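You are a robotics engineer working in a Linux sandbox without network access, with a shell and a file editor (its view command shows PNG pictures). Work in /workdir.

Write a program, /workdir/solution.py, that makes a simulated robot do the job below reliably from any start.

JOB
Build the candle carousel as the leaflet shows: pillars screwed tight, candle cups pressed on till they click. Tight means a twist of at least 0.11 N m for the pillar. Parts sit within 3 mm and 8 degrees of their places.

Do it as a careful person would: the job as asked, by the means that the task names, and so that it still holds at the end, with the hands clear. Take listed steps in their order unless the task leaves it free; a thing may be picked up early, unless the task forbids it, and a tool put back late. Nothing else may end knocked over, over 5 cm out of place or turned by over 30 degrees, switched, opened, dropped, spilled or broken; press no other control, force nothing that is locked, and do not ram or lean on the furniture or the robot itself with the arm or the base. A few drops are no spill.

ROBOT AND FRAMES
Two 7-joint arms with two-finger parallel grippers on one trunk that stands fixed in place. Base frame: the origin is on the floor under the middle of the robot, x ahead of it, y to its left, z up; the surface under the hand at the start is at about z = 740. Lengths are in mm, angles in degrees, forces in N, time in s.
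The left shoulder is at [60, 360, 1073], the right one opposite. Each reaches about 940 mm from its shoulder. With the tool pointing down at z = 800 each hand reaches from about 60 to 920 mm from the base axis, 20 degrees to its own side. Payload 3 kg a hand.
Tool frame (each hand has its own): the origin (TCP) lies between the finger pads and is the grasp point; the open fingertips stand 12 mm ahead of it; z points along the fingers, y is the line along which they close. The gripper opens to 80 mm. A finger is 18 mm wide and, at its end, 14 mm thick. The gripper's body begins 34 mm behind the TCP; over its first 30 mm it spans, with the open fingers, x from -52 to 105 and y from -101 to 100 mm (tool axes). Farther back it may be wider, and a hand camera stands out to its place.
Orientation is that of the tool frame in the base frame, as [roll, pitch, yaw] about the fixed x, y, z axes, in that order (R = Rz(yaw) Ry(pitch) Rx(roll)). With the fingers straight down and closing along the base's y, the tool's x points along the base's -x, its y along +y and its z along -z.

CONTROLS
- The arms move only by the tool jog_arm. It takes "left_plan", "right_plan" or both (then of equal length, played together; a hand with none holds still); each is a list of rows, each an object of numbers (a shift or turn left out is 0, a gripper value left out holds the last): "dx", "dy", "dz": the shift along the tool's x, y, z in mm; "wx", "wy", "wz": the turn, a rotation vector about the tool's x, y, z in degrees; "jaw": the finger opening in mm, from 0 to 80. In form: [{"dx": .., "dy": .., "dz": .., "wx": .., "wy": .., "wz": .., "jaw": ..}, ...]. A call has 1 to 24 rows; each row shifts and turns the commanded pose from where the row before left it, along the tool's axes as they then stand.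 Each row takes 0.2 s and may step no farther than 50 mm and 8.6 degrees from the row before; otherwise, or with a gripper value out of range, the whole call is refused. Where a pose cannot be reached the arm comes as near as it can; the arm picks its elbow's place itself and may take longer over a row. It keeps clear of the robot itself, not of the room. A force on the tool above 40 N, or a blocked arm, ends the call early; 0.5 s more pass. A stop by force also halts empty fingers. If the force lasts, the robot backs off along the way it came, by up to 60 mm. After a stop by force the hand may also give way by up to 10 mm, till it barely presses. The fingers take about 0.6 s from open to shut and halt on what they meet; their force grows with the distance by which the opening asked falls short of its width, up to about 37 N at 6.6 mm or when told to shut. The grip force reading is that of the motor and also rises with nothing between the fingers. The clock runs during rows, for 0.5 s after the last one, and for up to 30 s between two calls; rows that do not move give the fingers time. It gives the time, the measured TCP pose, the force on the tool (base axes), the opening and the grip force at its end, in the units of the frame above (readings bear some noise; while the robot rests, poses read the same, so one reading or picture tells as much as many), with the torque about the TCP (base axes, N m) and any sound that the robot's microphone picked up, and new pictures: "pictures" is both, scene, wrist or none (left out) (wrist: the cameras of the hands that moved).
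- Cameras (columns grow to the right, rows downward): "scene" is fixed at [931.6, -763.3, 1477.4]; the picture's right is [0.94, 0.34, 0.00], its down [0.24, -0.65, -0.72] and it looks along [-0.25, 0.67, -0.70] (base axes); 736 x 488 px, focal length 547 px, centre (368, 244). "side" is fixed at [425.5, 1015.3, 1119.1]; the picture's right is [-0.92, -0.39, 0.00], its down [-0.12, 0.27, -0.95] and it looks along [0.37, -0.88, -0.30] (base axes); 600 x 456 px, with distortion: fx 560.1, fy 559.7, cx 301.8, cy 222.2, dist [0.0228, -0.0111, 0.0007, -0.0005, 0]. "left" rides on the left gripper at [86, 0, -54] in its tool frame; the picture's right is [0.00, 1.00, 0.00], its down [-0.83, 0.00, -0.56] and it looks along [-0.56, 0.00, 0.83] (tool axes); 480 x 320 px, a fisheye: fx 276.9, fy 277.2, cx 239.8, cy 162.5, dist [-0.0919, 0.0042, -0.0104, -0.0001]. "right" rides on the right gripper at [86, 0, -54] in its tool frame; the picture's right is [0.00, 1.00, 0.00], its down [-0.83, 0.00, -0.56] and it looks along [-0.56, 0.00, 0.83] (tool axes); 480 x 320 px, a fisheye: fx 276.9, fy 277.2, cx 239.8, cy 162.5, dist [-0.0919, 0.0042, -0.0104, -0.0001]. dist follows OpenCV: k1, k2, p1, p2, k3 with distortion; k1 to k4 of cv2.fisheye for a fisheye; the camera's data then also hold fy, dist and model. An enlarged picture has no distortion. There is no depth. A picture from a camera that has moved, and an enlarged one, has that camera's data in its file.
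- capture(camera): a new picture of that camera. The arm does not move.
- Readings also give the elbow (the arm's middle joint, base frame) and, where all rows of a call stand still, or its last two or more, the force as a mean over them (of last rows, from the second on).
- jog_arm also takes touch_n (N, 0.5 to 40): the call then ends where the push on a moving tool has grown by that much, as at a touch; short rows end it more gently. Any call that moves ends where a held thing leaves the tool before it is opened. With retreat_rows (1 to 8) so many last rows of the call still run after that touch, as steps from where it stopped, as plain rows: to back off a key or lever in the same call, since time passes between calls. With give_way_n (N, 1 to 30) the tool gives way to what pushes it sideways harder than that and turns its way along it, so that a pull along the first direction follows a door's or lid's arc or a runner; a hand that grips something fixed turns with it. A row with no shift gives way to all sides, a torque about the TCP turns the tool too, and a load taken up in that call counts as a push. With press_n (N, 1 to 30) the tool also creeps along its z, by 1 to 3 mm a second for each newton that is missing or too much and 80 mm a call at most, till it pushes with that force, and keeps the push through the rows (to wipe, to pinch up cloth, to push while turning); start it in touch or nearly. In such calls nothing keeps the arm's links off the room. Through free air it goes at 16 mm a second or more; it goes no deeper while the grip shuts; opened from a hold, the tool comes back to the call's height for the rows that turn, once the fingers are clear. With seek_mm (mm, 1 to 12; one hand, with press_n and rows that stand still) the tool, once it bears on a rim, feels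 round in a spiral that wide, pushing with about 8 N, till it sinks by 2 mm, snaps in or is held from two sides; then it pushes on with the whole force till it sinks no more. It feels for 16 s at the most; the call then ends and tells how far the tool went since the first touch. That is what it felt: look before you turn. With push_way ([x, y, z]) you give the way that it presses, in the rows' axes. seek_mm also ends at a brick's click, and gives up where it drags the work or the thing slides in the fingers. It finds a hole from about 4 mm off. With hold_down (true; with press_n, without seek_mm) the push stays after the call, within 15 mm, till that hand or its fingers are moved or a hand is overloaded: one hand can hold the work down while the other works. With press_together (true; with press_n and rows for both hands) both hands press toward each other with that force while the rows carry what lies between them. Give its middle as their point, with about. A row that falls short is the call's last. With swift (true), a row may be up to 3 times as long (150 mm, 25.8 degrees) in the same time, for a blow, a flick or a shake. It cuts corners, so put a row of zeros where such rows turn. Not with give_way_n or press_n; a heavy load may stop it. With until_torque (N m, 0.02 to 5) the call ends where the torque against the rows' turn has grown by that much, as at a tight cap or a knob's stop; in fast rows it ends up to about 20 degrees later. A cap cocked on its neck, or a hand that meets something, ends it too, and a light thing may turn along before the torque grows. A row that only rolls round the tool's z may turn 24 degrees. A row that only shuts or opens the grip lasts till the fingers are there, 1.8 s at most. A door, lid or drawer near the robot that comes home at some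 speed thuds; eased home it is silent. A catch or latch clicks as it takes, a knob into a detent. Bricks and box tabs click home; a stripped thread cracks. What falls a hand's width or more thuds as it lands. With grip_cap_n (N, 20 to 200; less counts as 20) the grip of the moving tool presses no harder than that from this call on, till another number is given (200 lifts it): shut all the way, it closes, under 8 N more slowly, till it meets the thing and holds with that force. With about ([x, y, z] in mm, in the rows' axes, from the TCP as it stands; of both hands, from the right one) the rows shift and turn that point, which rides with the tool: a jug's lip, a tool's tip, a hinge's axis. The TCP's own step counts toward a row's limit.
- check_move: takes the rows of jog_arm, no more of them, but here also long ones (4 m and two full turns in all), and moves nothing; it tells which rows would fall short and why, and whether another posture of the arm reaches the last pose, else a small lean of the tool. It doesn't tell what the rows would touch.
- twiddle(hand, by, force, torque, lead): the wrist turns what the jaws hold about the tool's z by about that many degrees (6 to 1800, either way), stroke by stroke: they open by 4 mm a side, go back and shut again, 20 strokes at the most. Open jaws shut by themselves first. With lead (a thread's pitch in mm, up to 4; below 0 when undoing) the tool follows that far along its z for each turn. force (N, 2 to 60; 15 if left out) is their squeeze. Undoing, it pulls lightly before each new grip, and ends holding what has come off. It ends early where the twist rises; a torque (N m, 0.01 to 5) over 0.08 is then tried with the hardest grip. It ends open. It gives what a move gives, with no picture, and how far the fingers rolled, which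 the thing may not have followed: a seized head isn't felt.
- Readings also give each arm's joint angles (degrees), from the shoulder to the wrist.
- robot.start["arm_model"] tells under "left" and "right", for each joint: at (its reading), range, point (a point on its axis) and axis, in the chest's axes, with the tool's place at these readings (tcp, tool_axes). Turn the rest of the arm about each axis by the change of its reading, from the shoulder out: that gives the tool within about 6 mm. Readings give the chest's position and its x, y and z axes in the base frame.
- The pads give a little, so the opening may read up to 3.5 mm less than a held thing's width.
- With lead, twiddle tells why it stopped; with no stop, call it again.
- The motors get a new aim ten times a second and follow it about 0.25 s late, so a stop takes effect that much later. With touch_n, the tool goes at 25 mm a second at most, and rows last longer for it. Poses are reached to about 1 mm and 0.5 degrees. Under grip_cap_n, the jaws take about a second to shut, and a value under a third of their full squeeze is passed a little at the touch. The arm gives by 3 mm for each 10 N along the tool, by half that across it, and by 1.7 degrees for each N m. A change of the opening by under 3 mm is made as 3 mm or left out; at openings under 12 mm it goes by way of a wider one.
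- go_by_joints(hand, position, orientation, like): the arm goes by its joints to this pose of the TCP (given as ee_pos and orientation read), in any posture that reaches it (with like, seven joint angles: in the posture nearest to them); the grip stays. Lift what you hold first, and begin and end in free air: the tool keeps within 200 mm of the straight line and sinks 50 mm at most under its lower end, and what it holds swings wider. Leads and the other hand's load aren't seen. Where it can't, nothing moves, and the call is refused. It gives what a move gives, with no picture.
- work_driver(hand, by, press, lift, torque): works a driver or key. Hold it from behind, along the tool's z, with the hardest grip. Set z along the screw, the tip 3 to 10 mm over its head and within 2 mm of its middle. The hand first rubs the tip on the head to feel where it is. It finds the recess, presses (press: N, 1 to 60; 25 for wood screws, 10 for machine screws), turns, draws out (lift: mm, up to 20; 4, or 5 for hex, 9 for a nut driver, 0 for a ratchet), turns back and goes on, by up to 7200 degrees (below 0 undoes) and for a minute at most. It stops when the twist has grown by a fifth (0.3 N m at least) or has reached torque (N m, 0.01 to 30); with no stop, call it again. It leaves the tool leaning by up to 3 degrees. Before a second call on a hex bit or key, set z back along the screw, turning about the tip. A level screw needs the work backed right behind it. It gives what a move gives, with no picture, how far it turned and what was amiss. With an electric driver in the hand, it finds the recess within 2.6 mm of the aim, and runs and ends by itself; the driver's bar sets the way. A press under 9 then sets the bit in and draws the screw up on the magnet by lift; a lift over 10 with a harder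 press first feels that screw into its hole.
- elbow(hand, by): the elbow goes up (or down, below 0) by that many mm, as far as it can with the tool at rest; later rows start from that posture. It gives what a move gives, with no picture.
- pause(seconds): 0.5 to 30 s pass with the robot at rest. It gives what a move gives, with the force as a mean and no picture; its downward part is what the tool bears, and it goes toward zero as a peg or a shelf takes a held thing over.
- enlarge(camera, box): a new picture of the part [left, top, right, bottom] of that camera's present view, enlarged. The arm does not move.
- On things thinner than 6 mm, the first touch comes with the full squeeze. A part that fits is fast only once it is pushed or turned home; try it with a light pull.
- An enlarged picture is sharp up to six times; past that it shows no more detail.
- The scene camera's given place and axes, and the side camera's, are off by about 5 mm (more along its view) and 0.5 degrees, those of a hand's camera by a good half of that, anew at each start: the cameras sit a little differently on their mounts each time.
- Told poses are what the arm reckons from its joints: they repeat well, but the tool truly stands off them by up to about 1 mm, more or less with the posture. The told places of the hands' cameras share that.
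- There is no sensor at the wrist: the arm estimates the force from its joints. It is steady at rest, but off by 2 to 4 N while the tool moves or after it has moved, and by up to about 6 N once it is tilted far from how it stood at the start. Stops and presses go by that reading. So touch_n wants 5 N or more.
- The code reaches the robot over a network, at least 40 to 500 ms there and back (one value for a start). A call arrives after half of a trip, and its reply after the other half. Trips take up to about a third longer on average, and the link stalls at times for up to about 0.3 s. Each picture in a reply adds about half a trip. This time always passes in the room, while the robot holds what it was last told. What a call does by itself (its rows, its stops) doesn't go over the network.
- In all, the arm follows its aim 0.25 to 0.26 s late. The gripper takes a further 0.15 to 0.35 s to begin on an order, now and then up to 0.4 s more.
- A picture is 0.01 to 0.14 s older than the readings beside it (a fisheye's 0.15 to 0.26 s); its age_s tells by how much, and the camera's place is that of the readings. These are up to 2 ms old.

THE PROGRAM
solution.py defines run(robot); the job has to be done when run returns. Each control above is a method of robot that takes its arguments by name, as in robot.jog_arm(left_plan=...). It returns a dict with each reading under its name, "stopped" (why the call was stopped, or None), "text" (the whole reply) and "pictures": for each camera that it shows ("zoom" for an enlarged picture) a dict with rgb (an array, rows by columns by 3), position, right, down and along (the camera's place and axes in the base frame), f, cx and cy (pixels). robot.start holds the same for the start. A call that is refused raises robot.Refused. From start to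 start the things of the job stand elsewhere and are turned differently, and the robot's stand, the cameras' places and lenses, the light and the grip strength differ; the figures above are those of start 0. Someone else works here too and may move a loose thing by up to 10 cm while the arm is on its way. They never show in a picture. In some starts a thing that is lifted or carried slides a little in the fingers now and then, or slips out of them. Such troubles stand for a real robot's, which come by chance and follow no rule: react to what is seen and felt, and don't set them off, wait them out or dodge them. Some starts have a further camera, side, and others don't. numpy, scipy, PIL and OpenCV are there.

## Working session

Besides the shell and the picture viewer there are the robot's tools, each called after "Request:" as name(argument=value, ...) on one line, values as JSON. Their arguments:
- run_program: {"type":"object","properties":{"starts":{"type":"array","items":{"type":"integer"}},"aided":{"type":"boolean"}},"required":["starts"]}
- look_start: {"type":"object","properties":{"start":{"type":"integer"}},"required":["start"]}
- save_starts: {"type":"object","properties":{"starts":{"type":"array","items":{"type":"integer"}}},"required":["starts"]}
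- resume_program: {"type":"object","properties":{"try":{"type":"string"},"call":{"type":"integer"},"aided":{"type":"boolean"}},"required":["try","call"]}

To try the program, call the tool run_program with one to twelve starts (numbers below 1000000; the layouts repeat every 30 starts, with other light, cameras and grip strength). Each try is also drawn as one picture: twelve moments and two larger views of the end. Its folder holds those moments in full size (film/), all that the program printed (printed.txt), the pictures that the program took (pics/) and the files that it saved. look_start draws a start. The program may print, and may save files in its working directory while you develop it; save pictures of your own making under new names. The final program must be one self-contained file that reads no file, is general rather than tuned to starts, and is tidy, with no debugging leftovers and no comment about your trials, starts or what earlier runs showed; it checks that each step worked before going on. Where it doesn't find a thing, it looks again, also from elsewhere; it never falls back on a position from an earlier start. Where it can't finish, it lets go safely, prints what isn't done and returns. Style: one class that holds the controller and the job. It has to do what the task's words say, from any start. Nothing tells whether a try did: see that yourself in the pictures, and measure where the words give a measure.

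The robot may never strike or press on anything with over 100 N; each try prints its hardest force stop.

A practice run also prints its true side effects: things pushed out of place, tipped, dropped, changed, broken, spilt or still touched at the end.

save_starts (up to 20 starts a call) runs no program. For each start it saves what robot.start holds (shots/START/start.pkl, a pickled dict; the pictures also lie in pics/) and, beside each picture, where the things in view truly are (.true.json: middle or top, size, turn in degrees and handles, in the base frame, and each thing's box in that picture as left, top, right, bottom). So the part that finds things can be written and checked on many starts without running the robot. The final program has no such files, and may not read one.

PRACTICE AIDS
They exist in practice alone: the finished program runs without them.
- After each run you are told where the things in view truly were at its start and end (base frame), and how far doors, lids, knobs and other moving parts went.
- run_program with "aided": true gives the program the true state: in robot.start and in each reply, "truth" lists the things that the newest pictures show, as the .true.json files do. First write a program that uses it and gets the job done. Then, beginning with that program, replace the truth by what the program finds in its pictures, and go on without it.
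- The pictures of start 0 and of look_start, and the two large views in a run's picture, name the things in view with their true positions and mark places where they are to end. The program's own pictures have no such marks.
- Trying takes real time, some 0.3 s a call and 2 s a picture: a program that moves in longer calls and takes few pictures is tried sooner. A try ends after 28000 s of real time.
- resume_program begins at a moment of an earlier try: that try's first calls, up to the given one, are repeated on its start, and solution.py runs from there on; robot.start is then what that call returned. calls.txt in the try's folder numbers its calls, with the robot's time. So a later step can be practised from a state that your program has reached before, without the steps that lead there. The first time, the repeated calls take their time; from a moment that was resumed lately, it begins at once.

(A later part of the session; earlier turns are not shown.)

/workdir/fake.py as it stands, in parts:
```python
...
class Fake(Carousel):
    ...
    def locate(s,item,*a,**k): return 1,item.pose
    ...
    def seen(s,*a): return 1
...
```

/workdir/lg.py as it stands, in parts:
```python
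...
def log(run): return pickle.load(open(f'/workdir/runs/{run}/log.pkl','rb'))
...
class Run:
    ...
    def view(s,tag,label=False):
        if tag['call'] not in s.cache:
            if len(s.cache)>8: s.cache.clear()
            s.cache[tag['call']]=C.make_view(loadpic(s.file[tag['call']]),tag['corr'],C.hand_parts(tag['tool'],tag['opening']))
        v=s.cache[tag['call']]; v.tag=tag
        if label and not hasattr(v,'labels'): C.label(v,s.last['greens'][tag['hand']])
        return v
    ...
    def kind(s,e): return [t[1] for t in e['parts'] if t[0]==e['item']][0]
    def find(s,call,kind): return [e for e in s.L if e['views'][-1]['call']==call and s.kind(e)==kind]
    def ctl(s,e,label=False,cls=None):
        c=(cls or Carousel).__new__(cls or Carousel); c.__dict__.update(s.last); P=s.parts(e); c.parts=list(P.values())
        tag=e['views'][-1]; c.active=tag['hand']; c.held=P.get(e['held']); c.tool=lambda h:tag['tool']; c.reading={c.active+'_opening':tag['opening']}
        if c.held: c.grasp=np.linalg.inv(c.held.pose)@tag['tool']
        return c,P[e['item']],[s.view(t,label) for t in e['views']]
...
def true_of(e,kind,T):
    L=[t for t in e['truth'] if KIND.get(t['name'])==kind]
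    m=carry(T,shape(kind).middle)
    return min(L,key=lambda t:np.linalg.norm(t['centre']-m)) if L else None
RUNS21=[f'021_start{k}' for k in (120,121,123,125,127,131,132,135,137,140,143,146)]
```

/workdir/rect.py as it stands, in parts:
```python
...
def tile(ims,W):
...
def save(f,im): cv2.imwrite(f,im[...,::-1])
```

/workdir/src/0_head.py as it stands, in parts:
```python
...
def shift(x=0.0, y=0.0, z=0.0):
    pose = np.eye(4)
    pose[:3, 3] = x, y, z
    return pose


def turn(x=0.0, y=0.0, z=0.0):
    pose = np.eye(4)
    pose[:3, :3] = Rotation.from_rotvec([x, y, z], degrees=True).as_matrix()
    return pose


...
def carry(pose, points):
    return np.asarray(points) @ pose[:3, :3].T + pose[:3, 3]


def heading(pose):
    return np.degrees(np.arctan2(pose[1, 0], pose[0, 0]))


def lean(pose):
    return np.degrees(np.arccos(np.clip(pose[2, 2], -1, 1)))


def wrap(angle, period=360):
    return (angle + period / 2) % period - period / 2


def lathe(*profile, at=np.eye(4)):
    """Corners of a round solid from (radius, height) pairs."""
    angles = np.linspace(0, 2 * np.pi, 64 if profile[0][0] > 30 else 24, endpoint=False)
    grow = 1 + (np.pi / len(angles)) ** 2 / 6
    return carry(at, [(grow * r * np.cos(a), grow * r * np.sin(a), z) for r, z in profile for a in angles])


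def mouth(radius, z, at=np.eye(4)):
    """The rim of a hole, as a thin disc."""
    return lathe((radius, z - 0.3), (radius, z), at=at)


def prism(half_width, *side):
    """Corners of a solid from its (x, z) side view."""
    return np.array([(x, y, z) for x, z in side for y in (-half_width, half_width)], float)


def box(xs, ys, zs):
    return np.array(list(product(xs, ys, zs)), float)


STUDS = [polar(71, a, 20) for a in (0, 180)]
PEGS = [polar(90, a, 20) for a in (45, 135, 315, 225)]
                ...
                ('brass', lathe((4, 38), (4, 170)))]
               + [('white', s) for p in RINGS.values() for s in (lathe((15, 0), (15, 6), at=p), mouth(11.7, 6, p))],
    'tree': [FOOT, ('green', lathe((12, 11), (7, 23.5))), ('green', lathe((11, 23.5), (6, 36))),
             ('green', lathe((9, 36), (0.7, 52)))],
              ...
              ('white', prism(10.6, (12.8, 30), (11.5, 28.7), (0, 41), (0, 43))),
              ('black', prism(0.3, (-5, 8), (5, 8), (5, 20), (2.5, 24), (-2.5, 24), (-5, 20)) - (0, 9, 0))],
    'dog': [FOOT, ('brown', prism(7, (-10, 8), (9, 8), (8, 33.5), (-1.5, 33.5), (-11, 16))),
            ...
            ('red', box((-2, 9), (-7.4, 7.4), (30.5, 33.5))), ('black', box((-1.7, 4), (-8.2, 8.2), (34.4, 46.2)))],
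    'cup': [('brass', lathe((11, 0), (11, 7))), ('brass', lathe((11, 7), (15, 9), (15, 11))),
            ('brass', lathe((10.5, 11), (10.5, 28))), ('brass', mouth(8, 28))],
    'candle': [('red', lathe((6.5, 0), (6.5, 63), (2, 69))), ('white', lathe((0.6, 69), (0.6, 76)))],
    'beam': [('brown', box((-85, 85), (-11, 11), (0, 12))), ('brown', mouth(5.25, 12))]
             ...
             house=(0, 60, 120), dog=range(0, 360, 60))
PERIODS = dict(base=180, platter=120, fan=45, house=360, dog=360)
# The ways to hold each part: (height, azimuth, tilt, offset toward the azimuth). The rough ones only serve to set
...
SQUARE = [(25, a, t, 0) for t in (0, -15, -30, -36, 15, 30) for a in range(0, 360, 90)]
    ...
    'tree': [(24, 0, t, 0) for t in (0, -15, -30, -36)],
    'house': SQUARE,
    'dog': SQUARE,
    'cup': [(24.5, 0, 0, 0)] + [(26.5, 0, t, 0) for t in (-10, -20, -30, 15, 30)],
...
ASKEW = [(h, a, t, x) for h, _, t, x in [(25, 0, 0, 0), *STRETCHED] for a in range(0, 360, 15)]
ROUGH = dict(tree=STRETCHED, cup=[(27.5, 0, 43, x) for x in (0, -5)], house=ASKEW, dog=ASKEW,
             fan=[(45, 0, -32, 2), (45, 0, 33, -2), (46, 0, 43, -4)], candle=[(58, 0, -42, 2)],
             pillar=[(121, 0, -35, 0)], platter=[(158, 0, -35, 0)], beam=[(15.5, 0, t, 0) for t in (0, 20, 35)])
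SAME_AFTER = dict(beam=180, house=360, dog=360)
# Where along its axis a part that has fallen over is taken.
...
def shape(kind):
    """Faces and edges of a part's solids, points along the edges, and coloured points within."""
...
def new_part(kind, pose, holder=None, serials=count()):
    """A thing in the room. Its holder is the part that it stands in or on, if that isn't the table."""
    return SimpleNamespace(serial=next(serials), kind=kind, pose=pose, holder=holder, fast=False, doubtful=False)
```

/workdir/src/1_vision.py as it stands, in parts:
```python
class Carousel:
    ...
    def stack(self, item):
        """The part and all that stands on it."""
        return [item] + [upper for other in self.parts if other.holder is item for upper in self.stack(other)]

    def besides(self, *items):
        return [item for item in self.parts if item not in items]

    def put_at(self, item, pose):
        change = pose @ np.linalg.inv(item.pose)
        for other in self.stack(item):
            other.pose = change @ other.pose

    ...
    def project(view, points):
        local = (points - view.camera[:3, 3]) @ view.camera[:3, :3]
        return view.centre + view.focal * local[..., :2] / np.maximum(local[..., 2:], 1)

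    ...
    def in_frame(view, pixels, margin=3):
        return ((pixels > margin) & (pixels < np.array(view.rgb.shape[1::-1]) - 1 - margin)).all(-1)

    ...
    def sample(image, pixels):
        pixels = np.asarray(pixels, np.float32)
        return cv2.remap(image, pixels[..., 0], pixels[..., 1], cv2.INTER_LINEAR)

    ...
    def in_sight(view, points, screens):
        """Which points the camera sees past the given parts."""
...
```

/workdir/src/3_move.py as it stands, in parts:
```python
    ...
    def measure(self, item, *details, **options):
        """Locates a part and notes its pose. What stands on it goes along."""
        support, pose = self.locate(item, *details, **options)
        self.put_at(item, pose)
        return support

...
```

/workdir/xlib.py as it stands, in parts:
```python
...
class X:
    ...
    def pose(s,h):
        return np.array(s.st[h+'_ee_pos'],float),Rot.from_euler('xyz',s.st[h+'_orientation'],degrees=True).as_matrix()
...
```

View /workdir/pics/m1.png

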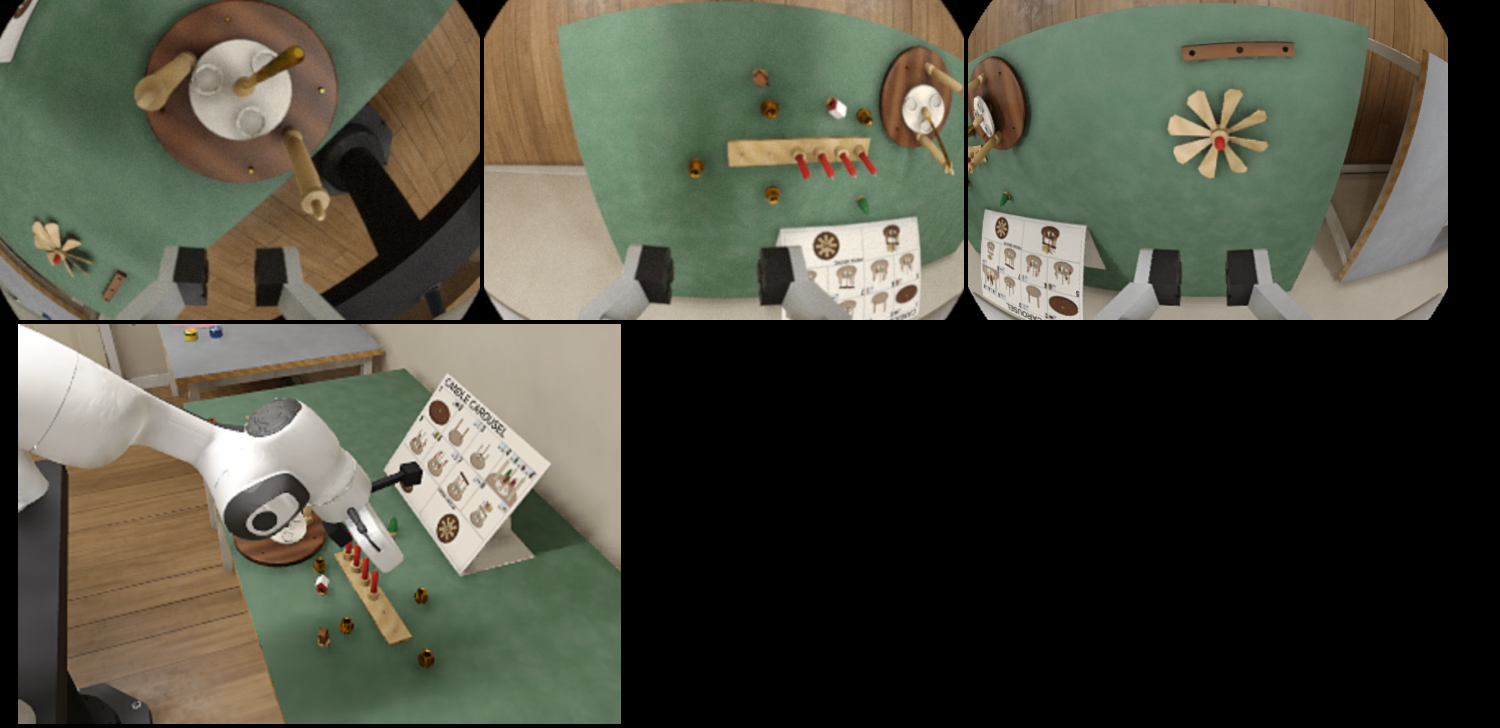

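```bash
cd /workdir && cp -r src src_bak2 && cat > t21.py <<'E'
from lg import *
def spots_turn(c,base,view):
    angles=np.arange(-90,90,.5)
    spots=np.array([carry(base.pose@turn(z=a),[p[:3,3]+(0,0,4) for p in STUDS+PEGS]) for a in angles])
    size=view.focal/np.linalg.norm((view.camera-base.pose)[:3,3])
    logs=np.log(view.rgb+8); wood=np.log(cv2.medianBlur(np.uint8(view.rgb),2*int(9*size)+1)+8.)
    odd=cv2.GaussianBlur(np.float32(np.linalg.norm(cv2.GaussianBlur(logs,(0,0),.7)-wood,axis=2)),(0,0),1.5*size)
    px=c.project(view,spots); seen=c.in_frame(view,px)&c.in_sight(view,spots.reshape(-1,3),c.besides(base)+view.screens).reshape(len(angles),-1)
    val=c.sample(odd,px); val=np.sqrt(val); val=(val-np.median(val[seen]))*seen
    sc=(val*(1.5,1.5,1,1,1,1)).sum(1); k=sc.argmax()
    far=np.abs(wrap(angles-angles[k],180))>8
    return angles[k],sc[k],sc[far].max(),np.round(val[k],2),odd
ims=[]
for name in RUNS21+['018_start101','018_start110']:
    try: R=Run(name)
    except Exception as x: continue
    for e in R.L:
        if R.kind(e)=='base' and e['focus'] and e['spread'][5]==6:
            c,b,V=R.ctl(e)
            if len(c.stack(b))>1: continue
            t=true_of(e,'base',b.pose); a,s,s2,val,odd=spots_turn(c,b,V[0])
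            print(name[-3:],V[0].tag['call'],'Z' if V[0].tag['zoom'] else 'W','prior %.1f old %.1f new %.1f'%tuple(wrap(x-t['yaw'],180) for x in(heading(b.pose),heading(e['after']),heading(b.pose)+a)),'s %.2f %.2f'%(s,s2),val,np.round(b.pose[:2,3]-t['centre'][:2],1))
E
python3 t21.py
```

```text
120 17 Z prior 0.1 old -1.2 new -1.4 s 4.17 2.16 [0.8  0.5  0.48 0.61 0.99 0.14] [-1.1 -1.1]
120 37 W prior 2.0 old 0.3 new 0.0 s 4.97 2.47 [1.05 0.64 0.54 0.72 0.52 0.65] [-0.9 -0.8]
121 17 Z prior 89.9 old 0.5 new 0.4 s 5.58 3.34 [0.65 0.81 0.6  0.78 0.99 1.02] [-2.  -2.3]
121 54 W prior -3.0 old 0.9 new 0.5 s 4.26 2.06 [ 1.03  0.45 -0.    0.67  0.63  0.73] [-0.8 -1.6]
123 17 Z prior -89.3 old 0.2 new -0.3 s 5.36 3.45 [0.57 0.67 1.   0.85 0.92 0.74] [ 0.6 -3. ]
123 37 W prior -4.0 old -0.2 new 0.0 s 3.97 1.84 [ 1.02  0.4  -0.06  0.66  0.62  0.62] [ 0.4 -0.3]
125 17 Z prior -89.8 old -0.1 new 0.2 s 6.18 3.40 [0.96 0.92 0.83 0.63 1.04 0.88] [2.3 2.2]
125 37 W prior -3.0 old 1.0 new 0.5 s 4.09 2.10 [ 0.97  0.41 -0.    0.64  0.68  0.7 ] [ 0.6 -0.2]
127 18 Z prior -0.3 old 87.1 new -0.3 s 5.41 3.14 [0.84 0.68 0.76 1.04 0.62 0.71] [-1.9  4.5]
127 68 W prior -89.0 old 0.1 new 0.0 s 4.53 2.71 [0.71 0.55 0.72 0.66 0.67 0.58] [-1.7  1.2]
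127 81 W prior -2.0 old -89.8 new 1.0 s 4.54 2.60 [0.98 0.34 0.45 0.73 0.59 0.78] [-2.3  1. ]
127 94 W prior -88.0 old 0.4 new 0.0 s 4.87 2.20 [0.85 0.91 0.54 0.63 0.49 0.57] [-0.2 -0.2]
127 124 W prior -2.0 old 0.8 new 1.0 s 4.20 2.08 [ 1.04  0.4  -0.09  0.73  0.59  0.82] [-1.8  0.7]
131 17 Z prior 89.1 old 0.4 new 0.6 s 5.47 3.69 [0.53 0.65 0.77 1.02 0.93 0.98] [ 0.  -3.6]
131 52 W prior -4.0 old 0.6 new 1.0 s 4.32 2.51 [0.67 0.53 0.53 0.64 0.66 0.7 ] [ 0.2 -1.4]
132 17 Z prior -89.9 old 0.1 new 0.6 s 5.48 2.44 [0.98 1.03 0.67 0.54 0.77 0.48] [-3.6  1.3]
132 36 W prior -4.0 old 0.6 new 0.5 s 5.12 2.20 [1.15 0.78 0.56 0.52 0.55 0.57] [0.7 1.9]
135 17 Z prior 89.4 old 0.9 new 0.4 s 5.69 3.54 [0.68 0.72 0.68 0.92 0.92 1.07] [-0.4 -2.1]
135 54 W prior -5.0 old 0.2 new -0.5 s 4.14 2.17 [ 0.91  0.44 -0.    0.68  0.63  0.8 ] [-0.1 -0.7]
137 17 Z prior 83.1 old 0.2 new -0.4 s 5.20 3.08 [0.72 0.67 0.65 0.9  0.66 0.9 ] [0.7 0.5]
137 37 W prior -4.0 old 0.2 new 0.0 s 4.38 2.41 [0.79 0.5  0.53 0.65 0.6  0.68] [0.5 1. ]
140 18 Z prior -89.9 old 0.3 new 0.6 s 4.86 2.49 [0.88 0.68 0.71 0.48 0.71 0.63] [1.3 3.1]
140 38 W prior -3.0 old 86.7 new 0.0 s 4.41 2.37 [0.97 0.41 0.47 0.68 0.65 0.54] [-1.6  0.1]
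140 51 W prior 84.0 old -0.9 new 0.5 s 4.42 2.34 [0.61 0.84 0.66 0.39 0.53 0.67] [-1.   0.6]
140 64 W prior 0.0 old -1.0 new -0.5 s 4.73 2.11 [1.18 0.58 0.5  0.46 0.52 0.62] [-0.1 -0.4]
143 17 Z prior 13.7 old 0.2 new -0.3 s 5.03 2.77 [0.82 0.67 0.64 1.03 0.55 0.57] [-1.2  2.2]
143 36 W prior -1.0 old -0.8 new 0.0 s 5.19 2.59 [1.15 0.63 0.58 0.53 0.7  0.71] [-0.1  0.8]
146 17 Z prior -89.5 old 0.2 new 0.5 s 4.67 2.95 [0.65 0.51 0.69 1.05 0.64 0.54] [-0.6  0.9]
146 37 W prior -2.0 old -5.3 new 0.5 s 4.38 2.24 [1.05 0.39 0.39 0.65 0.61 0.56] [-1. -0.]Traceback (most recent call last):
  File "/workdir/t21.py", line 18, in <module>
    if R.kind(e)=='base' and e['focus'] and e['spread'][5]==6:
                             ~^^^^^^^^^
KeyError: 'focus'
```

```bash
cd /workdir && cat > t22.py <<'E'
from lg import *
def door(c,item,pose,views):
    d=carry(pose,box((-2.5,0,2.5),(-9.4,),(12,15,18,21))); w=carry(pose,np.r_[box((-7.7,7.7),(-9.4,),(12,16,20,24)),box((-3,0,3),(-9.4,),(28,))])
    out=[]
    for v in views:
        scr=[new_part('house',pose)]+c.besides(item)+v.screens
        px=c.project(v,d); seen=c.in_sight(v,d,scr)&c.in_frame(v,px)
        eye=carry(np.linalg.inv(pose),v.camera[:3,3]); face=-eye[1]/np.linalg.norm(eye)
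        red=lambda P:np.log(np.median(c.sample(v.rgb,c.project(v,P)[None])[0,:,0])+4)
        out.append((round(seen.mean(),1),round(face,2),round(float(red(w)-red(d)),2)) if seen.any() else '-')
    return out
ims=[]
for name in RUNS21:
    R=Run(name)
    for e in R.L:
        k=R.kind(e)
        if k in('house','dog') and tuple(e['spread'])==(2,2,0,0,0,8):
            c,b,V=R.ctl(e); t=true_of(e,k,b.pose); P=e['after']
            if t is None: continue
            s='%s %d %s n%d %s err %.1f q %.2f'%(name[-3:],V[-1].tag['call'],k,len(V),'held' if c.held else '',wrap(heading(P)-t['yaw']),e['q'])
            if k=='house': s+=' as %s flip %s'%(door(c,b,P,V),door(c,b,P@turn(z=180),V))
            print(s.replace('np.float64',''))
E
python3 t22.py
```

```text
120 20 house n1  err 0.0 q 0.61 as [((1.0), (0.1), 0.82)] flip ['-']
120 21 dog n1  err -0.5 q 0.39
120 198 house n2  err -0.8 q 0.28 as ['-', '-'] flip [((1.0), (0.26), 1.11), ((1.0), (0.68), 1.21)]
120 232 house n1  err 0.2 q 0.44 as ['-'] flip [((1.0), (0.68), 1.17)]
120 264 house n1  err -1.0 q 0.44 as ['-'] flip [((1.0), (0.19), 0.87)]
120 272 house n2  err 178.9 q 0.31 as ['-', ((1.0), (0.47), 1.2)] flip [((1.0), (0.18), 0.99), '-']
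120 287 house n1  err 178.5 q 0.54 as ['-'] flip ['-']
120 321 house n1  err -0.4 q 0.44 as [((1.0), (0.32), 1.03)] flip ['-']
120 330 house n2  err 178.8 q 0.31 as [((1.0), (0.18), 0.89), '-'] flip ['-', ((1.0), (0.48), 1.13)]
120 368 house n1  err -149.7 q 0.33 as ['-'] flip ['-']
120 397 house n1  err 179.2 q 0.45 as ['-'] flip [((1.0), (0.19), 0.84)]
121 20 house n1  err -179.4 q 0.51 as ['-'] flip [((1.0), (0.23), 1.0)]
121 21 dog n1  err -0.3 q 0.41
121 37 dog n1  err 0.2 q 0.32
121 225 house n2  err 0.7 q 0.27 as ['-', ((1.0), (0.13), 0.93)] flip [((1.0), (0.51), 1.25), '-']
121 254 house n1  err -0.4 q 0.46 as ['-'] flip ['-']
121 283 dog n2  err 0.1 q 0.26
121 395 dog n1  err 0.7 q 0.41
121 405 dog n2  err 0.2 q 0.25
123 20 house n1  err -0.4 q 0.60 as ['-'] flip [((1.0), (0.14), 0.87)]
123 21 dog n1  err -3.7 q 0.38
125 20 house n1  err 179.8 q 0.54 as [((1.0), (0.13), 0.8)] flip ['-']
125 21 dog n1  err -50.9 q 0.14
125 237 house n2  err 1.4 q 0.28 as [((1.0), (0.55), 1.26), ((1.0), (0.63), 1.27)] flip ['-', '-']
125 265 house n1  err 0.5 q 0.45 as [((1.0), (0.57), 1.28)] flip ['-']
125 305 dog n2  err -1.0 q 0.26
127 21 house n1  err 0.8 q 0.38 as ['-'] flip [((1.0), (0.3), -0.02)]
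127 22 dog n1  err -2.1 q 0.36
127 53 house n1  err -0.3 q 0.45 as ['-'] flip [((1.0), (0.56), 1.29)]
131 20 house n1  err -178.0 q 0.59 as ['-'] flip ['-']
131 21 dog n1  err -0.5 q 0.41
131 227 house n2  err -0.8 q 0.27 as [((0.7), (0.1), 0.74), ((1.0), (0.64), 1.21)] flip ['-', '-']
131 255 house n1  err -0.8 q 0.50 as ['-'] flip ['-']
131 287 dog n2  err 0.0 q 0.24
132 20 house n1  err -179.9 q 0.42 as [((1.0), (0.2), 0.94)] flip ['-']
132 21 dog n1  err 0.7 q 0.40
135 20 house n1  err 0.4 q 0.43 as ['-'] flip [((1.0), (0.5), 1.29)]
135 21 dog n1  err 0.4 q 0.32
135 38 house n1  err -0.7 q 0.41 as [((1.0), (0.57), 1.32)] flip ['-']
137 20 house n1  err 179.6 q 0.42 as ['-'] flip [((1.0), (0.19), 1.01)]
137 21 dog n1  err 0.0 q 0.39
137 189 house n2  err 0.9 q 0.30 as [((1.0), (0.56), 1.32), ((1.0), (0.62), 1.3)] flip ['-', '-']
137 218 house n1  err -0.6 q 0.38 as ['-'] flip ['-']
137 250 dog n2  err 0.5 q 0.27
137 298 dog n1  err 1.9 q 0.35
140 21 house n1  err -0.9 q 0.50 as [((1.0), (0.11), 0.83)] flip ['-']
140 22 dog n1  err -2.0 q 0.26
143 20 house n1  err 0.3 q 0.48 as ['-'] flip ['-']
143 21 dog n1  err -1.5 q 0.39
143 174 house n2  err 178.7 q 0.32 as ['-', '-'] flip [((1.0), (0.65), 1.19), ((1.0), (0.5), 1.21)]
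143 197 house n1 held err 151.5 q 0.18 as ['-'] flip [((1.0), (0.73), 0.46)]
143 206 house n1  err 179.2 q 0.41 as ['-'] flip [((1.0), (0.43), 1.18)]
143 220 house n1  err -179.7 q 0.49 as ['-'] flip ['-']
143 248 dog n2  err -1.5 q 0.21
143 282 dog n1  err -0.2 q 0.30
143 308 dog n1  err 55.4 q 0.22
146 20 house n1  err -179.7 q 0.43 as [((1.0), (0.25), 1.17)] flip ['-']
146 21 dog n1  err 2.1 q 0.45
```

```bash
cd /workdir && cat > t23.py <<'E'
from lg import *
ims=[]
for name,call in (('120',198),('121',225),('125',237),('137',189),('143',174),('131',227)):
    R=Run('021_start'+name); e=R.find(call,'house')[-1]; c,b,V=R.ctl(e)
    for v in V:
        im=(255*(v.rgb/255.)**.6).astype(np.uint8); ims.append(cv2.resize(im,(320,320)))
save('pics/m1.png',tile(ims,1950))
E
python3 t23.py
```

```text
(no output)
```

View /workdir/pics/m1.png

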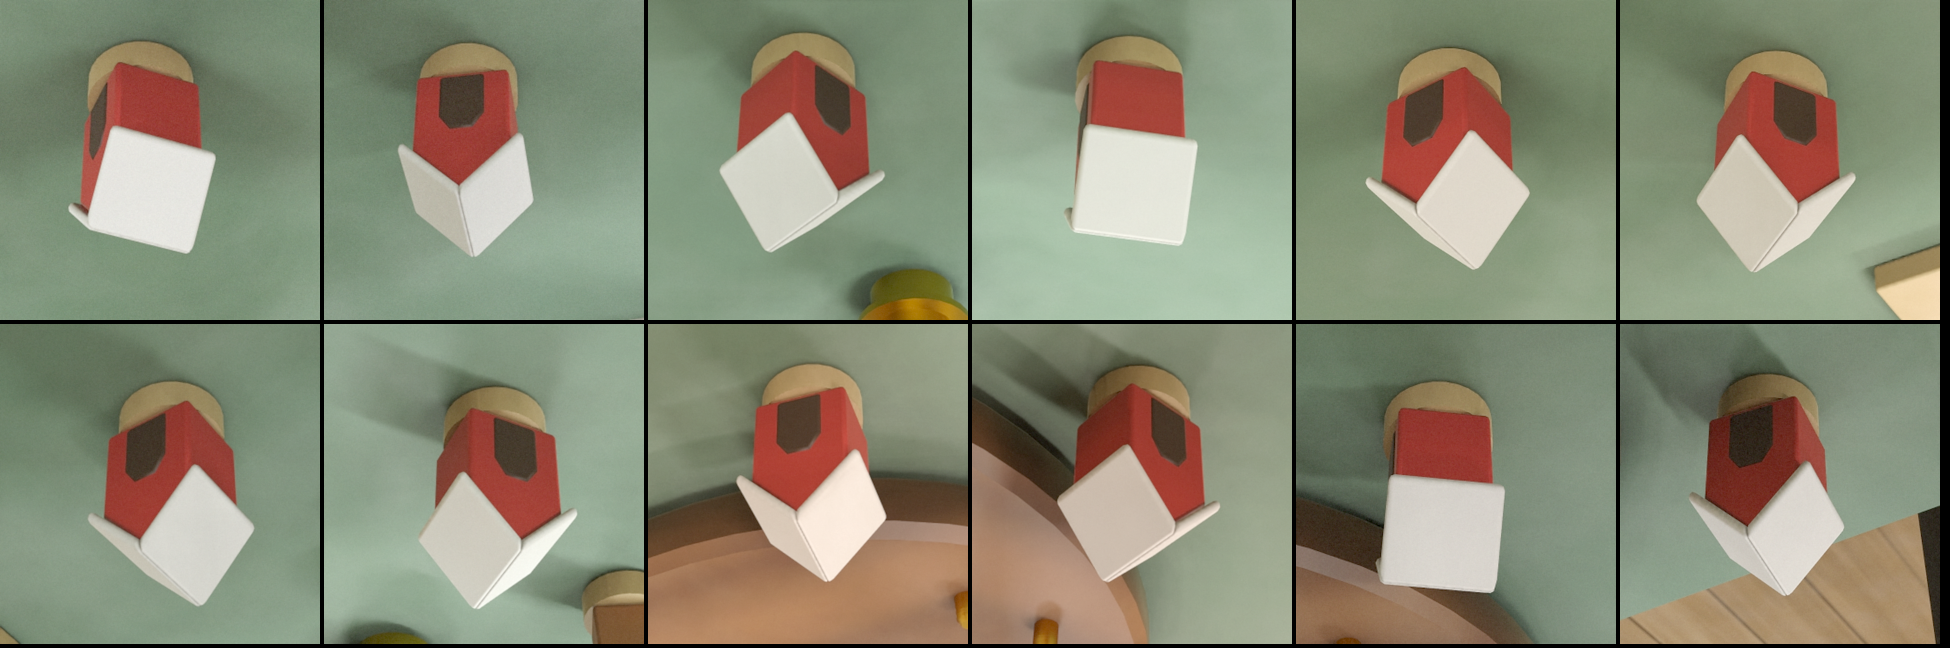

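```bash
cd /workdir && python3 - <<'E'
import re
p='src/0_head.py'; s=open(p).read()
s=s.replace("""              ('black', prism(0.3, (-5, 8), (5, 8), (5, 20), (2.5, 24), (-2.5, 24), (-5, 20)) - (0, 9, 0))],""",
"""              ('black', prism(9.3, (-5, 8.5), (5, 8.5), (5, 20), (0, 24), (-5, 20)))],""")
s=s.replace("""(lathe((15, 0), (15, 6), at=p), mouth(11.7, 6, p))],
""","""(lathe((15, 0), (15, 6), at=p), mouth(13.4, 6, p))],
    'ring': [('white', lathe((15, 0), (15, 6))), ('white', mouth(13.4, 6))],
""")
s=s.replace("""    'cup': [('brass', lathe((11, 0), (11, 7))), ('brass', lathe((11, 7), (15, 9), (15, 11))),
            ('brass', lathe((10.5, 11), (10.5, 28))), ('brass', mouth(8, 28))],
    'candle': [('red', lathe((6.5, 0), (6.5, 63), (2, 69))), ('white', lathe((0.6, 69), (0.6, 76)))],""",
"""    'cup': [('brass', lathe((11, 0), (11, 7.3))), ('brass', lathe((11, 7.3), (15, 9.4), (15, 11.4))),
            ('brass', lathe((10.5, 11.4), (10.5, 28))), ('brass', mouth(8.2, 28))],
    'candle': [('red', lathe((6.5, 0), (6.5, 69), (2, 75))), ('white', lathe((0.6, 75), (0.6, 82)))],""")
s=s.replace("PERIODS = dict(base=180, platter=120, fan=45, house=360, dog=360)","PERIODS = dict(base=180, platter=120, fan=45, house=180, dog=360)")
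s=s.replace("SAME_AFTER = dict(beam=180, house=360, dog=360)","SAME_AFTER = dict(beam=180, house=180, dog=360)")
s=s.replace("    'house': SQUARE,\n","    'house': [way for way in SQUARE if way[1] < 180],\n")
s=s.replace("house=ASKEW, dog=ASKEW,\n             fan","dog=ASKEW,\n             house=[way for way in ASKEW if way[1] < 180],\n             fan")
open(p,'w').write(s)
E
grep -n "candle" src/0_head.py; cat > t24.py <<'E'
from lg import *
import re
rng=np.random.default_rng(1)
def held(c,view):
    item,tool=c.held,c.tool(0); frame=shift(*tool[:3,3])@turn(z=heading(tool))
    s0,pose=c.locate(item,[view],(3,2,0,0,0,0),frame); c.put_at(item,pose)
    c.measure(item,[view],(7,1,5,0,12,0),frame,[shift(z=z) for z in (0,-8,-16,-24)])
    s1=c.measure(item,[view],(2,1,2,0,4,0),frame)
    return s0,s1,pose,item.pose
for name in sys.argv[1:] or RUNS21:
    R=Run(name); last=None; out=[]; cnt={}
    for e in R.L:
        k=R.kind(e); tag=e['views'][-1]
        if e['held']==e['item'] and tag['zoom'] and tag['call']!=last and e['spread'][:2]==(3,2):
            last=tag['call']; cnt[k]=cnt.get(k,0)+1
            if cnt[k]>2: continue
            c,it,V=R.ctl(e); F=turn(z=heading(tag['tool'])); o=it.pose
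            s0,s1,p0,p1=held(c,V[0]); K=shape(k).corners
            d=np.linalg.norm(carry(p1,K)-carry(p0,K),axis=1).max()
            dz=rng.uniform(4,12 if k=='cup' else 20); a=rng.uniform(-12,12); fr=shift(*tag['tool'][:3,3])@F
            ref=p1 if s1>s0+.08 and d>4 else p0
            c.put_at(it,fr@turn(y=a)@shift(z=dz)@np.linalg.inv(fr)@ref); t0,t1,q0,q1=held(c,V[0])
            print(name[-3:],last,'%-7s s %.2f %.2f d %.1f %s| slid %.0f %.0f: s %.2f %.2f err %.1f'%(k,s0,s1,d,'SLIDE lean %.0f dz %.0f'%(lean(p1),(p1-p0)[2,3]) if ref is p1 else '',dz,a,t0,t1,np.linalg.norm(carry(q1,K)-carry(ref,K),axis=1).max()))
E
(python3 t24.py 021_start{120,121,125} > f0.txt &  python3 t24.py 021_start{131,137,143} > f1.txt; wait); cat f0.txt f1.txt
```

```text
1:"""Builds the candle carousel in the order of its leaflet.
109:    'candle': [('red', lathe((6.5, 0), (6.5, 69), (2, 75))), ('white', lathe((0.6, 75), (0.6, 82)))],
153:    'candle': [(51, 0, t, 0) for t in (0, -10)] + [(54, 0, t, 0) for t in (-20, -30, 15, 30)],
161:             fan=[(45, 0, -32, 2), (45, 0, 33, -2), (46, 0, 43, -4)], candle=[(58, 0, -42, 2)],
165:WAISTS = dict(pillar=118, candle=55, tree=23, house=23, dog=23, cup=19, platter=100)
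167:DEPTHS = dict(pillar=12, platter=19, tree=6, house=6, dog=6, cup=8, candle=18, beam=49, fan=18)
168:ENTERED = dict(pillar=7, platter=6, tree=3, house=3, dog=3, cup=5, candle=6, beam=4, fan=6)
169:WIDTHS = dict(base=8, pillar=22, platter=8, tree=24, house=26, dog=22, cup=24, candle=13, beam=22, fan=16)
120 48 pillar  s 0.62 0.63 d 2.0 | slid 12 11: s 0.10 0.64 err 2.6
120 85 pillar  s 0.41 0.43 d 2.6 | slid 6 11: s 0.06 0.47 err 3.5
120 124 platter s 0.24 0.37 d 4.9 SLIDE lean 2 dz 2| slid 9 -2: s 0.16 0.37 err 0.0
120 173 tree    s 0.34 0.39 d 0.8 | slid 17 -2: s 0.07 0.38 err 0.8
120 183 tree    s 0.30 0.39 d 1.2 | slid 13 -11: s 0.22 0.36 err 2.3
120 300 house   s 0.47 0.58 d 0.8 | slid 16 1: s 0.12 0.58 err 0.8
120 342 house   s 0.40 0.49 d 1.7 | slid 9 7: s 0.17 0.46 err 1.5
121 69 pillar  s 0.54 0.56 d 2.6 | slid 9 -1: s 0.32 0.56 err 2.5
121 106 pillar  s 0.35 0.38 d 3.3 | slid 6 -2: s 0.28 0.38 err 3.3
121 166 platter s 0.31 0.31 d 0.9 | slid 7 -6: s 0.08 0.31 err 0.8
121 200 tree    s 0.28 0.37 d 1.5 | slid 16 -5: s 0.14 0.43 err 2.7
121 210 tree    s 0.38 0.35 d 2.6 | slid 12 12: s 0.14 0.35 err 2.9
121 267 house   s 0.35 0.62 d 5.2 SLIDE lean 7 dz -1| slid 19 5: s 0.07 0.64 err 1.4
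121 307 dog     s 0.20 0.25 d 5.9 | slid 13 -5: s 0.06 0.28 err 9.7
121 317 dog     s 0.20 0.19 d 10.8 | slid 7 11: s 0.15 0.28 err 6.5
121 448 cup     s 0.33 0.42 d 1.7 | slid 8 -9: s 0.09 0.41 err 1.5
121 470 cup     s 0.26 0.36 d 2.8 | slid 9 7: s 0.11 0.43 err 9.7
125 52 pillar  s 0.63 0.60 d 2.3 | slid 14 10: s 0.10 0.60 err 2.1
125 89 pillar  s 0.45 0.49 d 2.9 | slid 5 1: s 0.32 0.51 err 3.5
125 128 platter s 0.26 0.29 d 3.4 | slid 11 -11: s 0.05 0.31 err 4.4
125 176 tree    s 0.34 0.41 d 2.0 | slid 14 8: s 0.09 0.40 err 2.1
125 185 tree    s 0.27 0.41 d 1.0 | slid 13 -6: s 0.24 0.43 err 1.0
125 277 house   s 0.45 0.60 d 0.9 | slid 17 0: s 0.18 0.69 err 23.9
125 287 house   s 0.34 0.67 d 3.4 | slid 12 6: s 0.07 0.68 err 3.8
125 333 dog     s 0.30 0.42 d 5.5 SLIDE lean 4 dz 1| slid 6 8: s 0.15 0.41 err 0.2
125 342 dog     s 0.41 0.40 d 4.7 | slid 15 7: s 0.14 0.39 err 4.0
125 370 cup     s 0.38 0.38 d 1.6 | slid 6 7: s 0.09 0.39 err 1.5
125 394 cup     s 0.36 0.45 d 1.0 | slid 6 -10: s 0.09 0.44 err 1.0
125 623 candle  s 0.65 0.78 d 2.0 | slid 18 9: s 0.45 0.79 err 2.1
125 643 candle  s 0.54 0.60 d 6.7 | slid 18 -1: s 0.52 0.60 err 6.3
131 67 pillar  s 0.38 0.62 d 3.7 | slid 12 11: s 0.08 0.64 err 4.3
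131 104 pillar  s 0.37 0.50 d 3.9 | slid 6 11: s 0.05 0.51 err 4.0
131 163 platter s 0.31 0.31 d 2.8 | slid 9 -2: s 0.18 0.30 err 10.7
131 212 tree    s 0.45 0.45 d 0.1 | slid 17 -2: s 0.06 0.45 err 0.1
131 269 house   s 0.53 0.62 d 4.7 SLIDE lean 9 dz 2| slid 13 -11: s 0.08 0.54 err 4.1
137 51 pillar  s 0.59 0.55 d 2.2 | slid 16 1: s 0.25 0.56 err 2.6
137 88 pillar  s 0.51 0.55 d 2.7 | slid 9 7: s 0.12 0.55 err 2.7
137 127 platter s 0.21 0.30 d 5.0 SLIDE lean 2 dz 1| slid 9 -1: s 0.14 0.30 err 0.0
137 165 tree    s 0.33 0.43 d 1.9 | slid 6 -2: s 0.07 0.43 err 2.0
137 174 tree    s 0.36 0.39 d 0.6 | slid 7 -6: s 0.12 0.39 err 0.6
137 231 house   s 0.42 0.66 d 2.8 | slid 16 -5: s 0.11 0.65 err 2.8
137 277 dog     s 0.47 0.55 d 2.6 | slid 12 12: s 0.11 0.56 err 4.1
143 50 pillar  s 0.48 0.54 d 3.4 | slid 19 5: s 0.10 0.54 err 3.4
143 87 pillar  s 0.44 0.52 d 3.5 | slid 13 -5: s 0.22 0.54 err 3.9
143 126 platter s 0.23 0.28 d 2.3 | slid 7 11: s 0.02 0.27 err 2.4
143 146 tree    s 0.29 0.44 d 3.7 | slid 12 -9: s 0.12 0.39 err 1.4
143 156 tree    s 0.27 0.40 d 4.0 SLIDE lean 0 dz 0| slid 14 7: s 0.14 0.37 err 5.1
143 232 house   s 0.35 0.45 d 1.2 | slid 14 10: s 0.15 0.45 err 1.4
```

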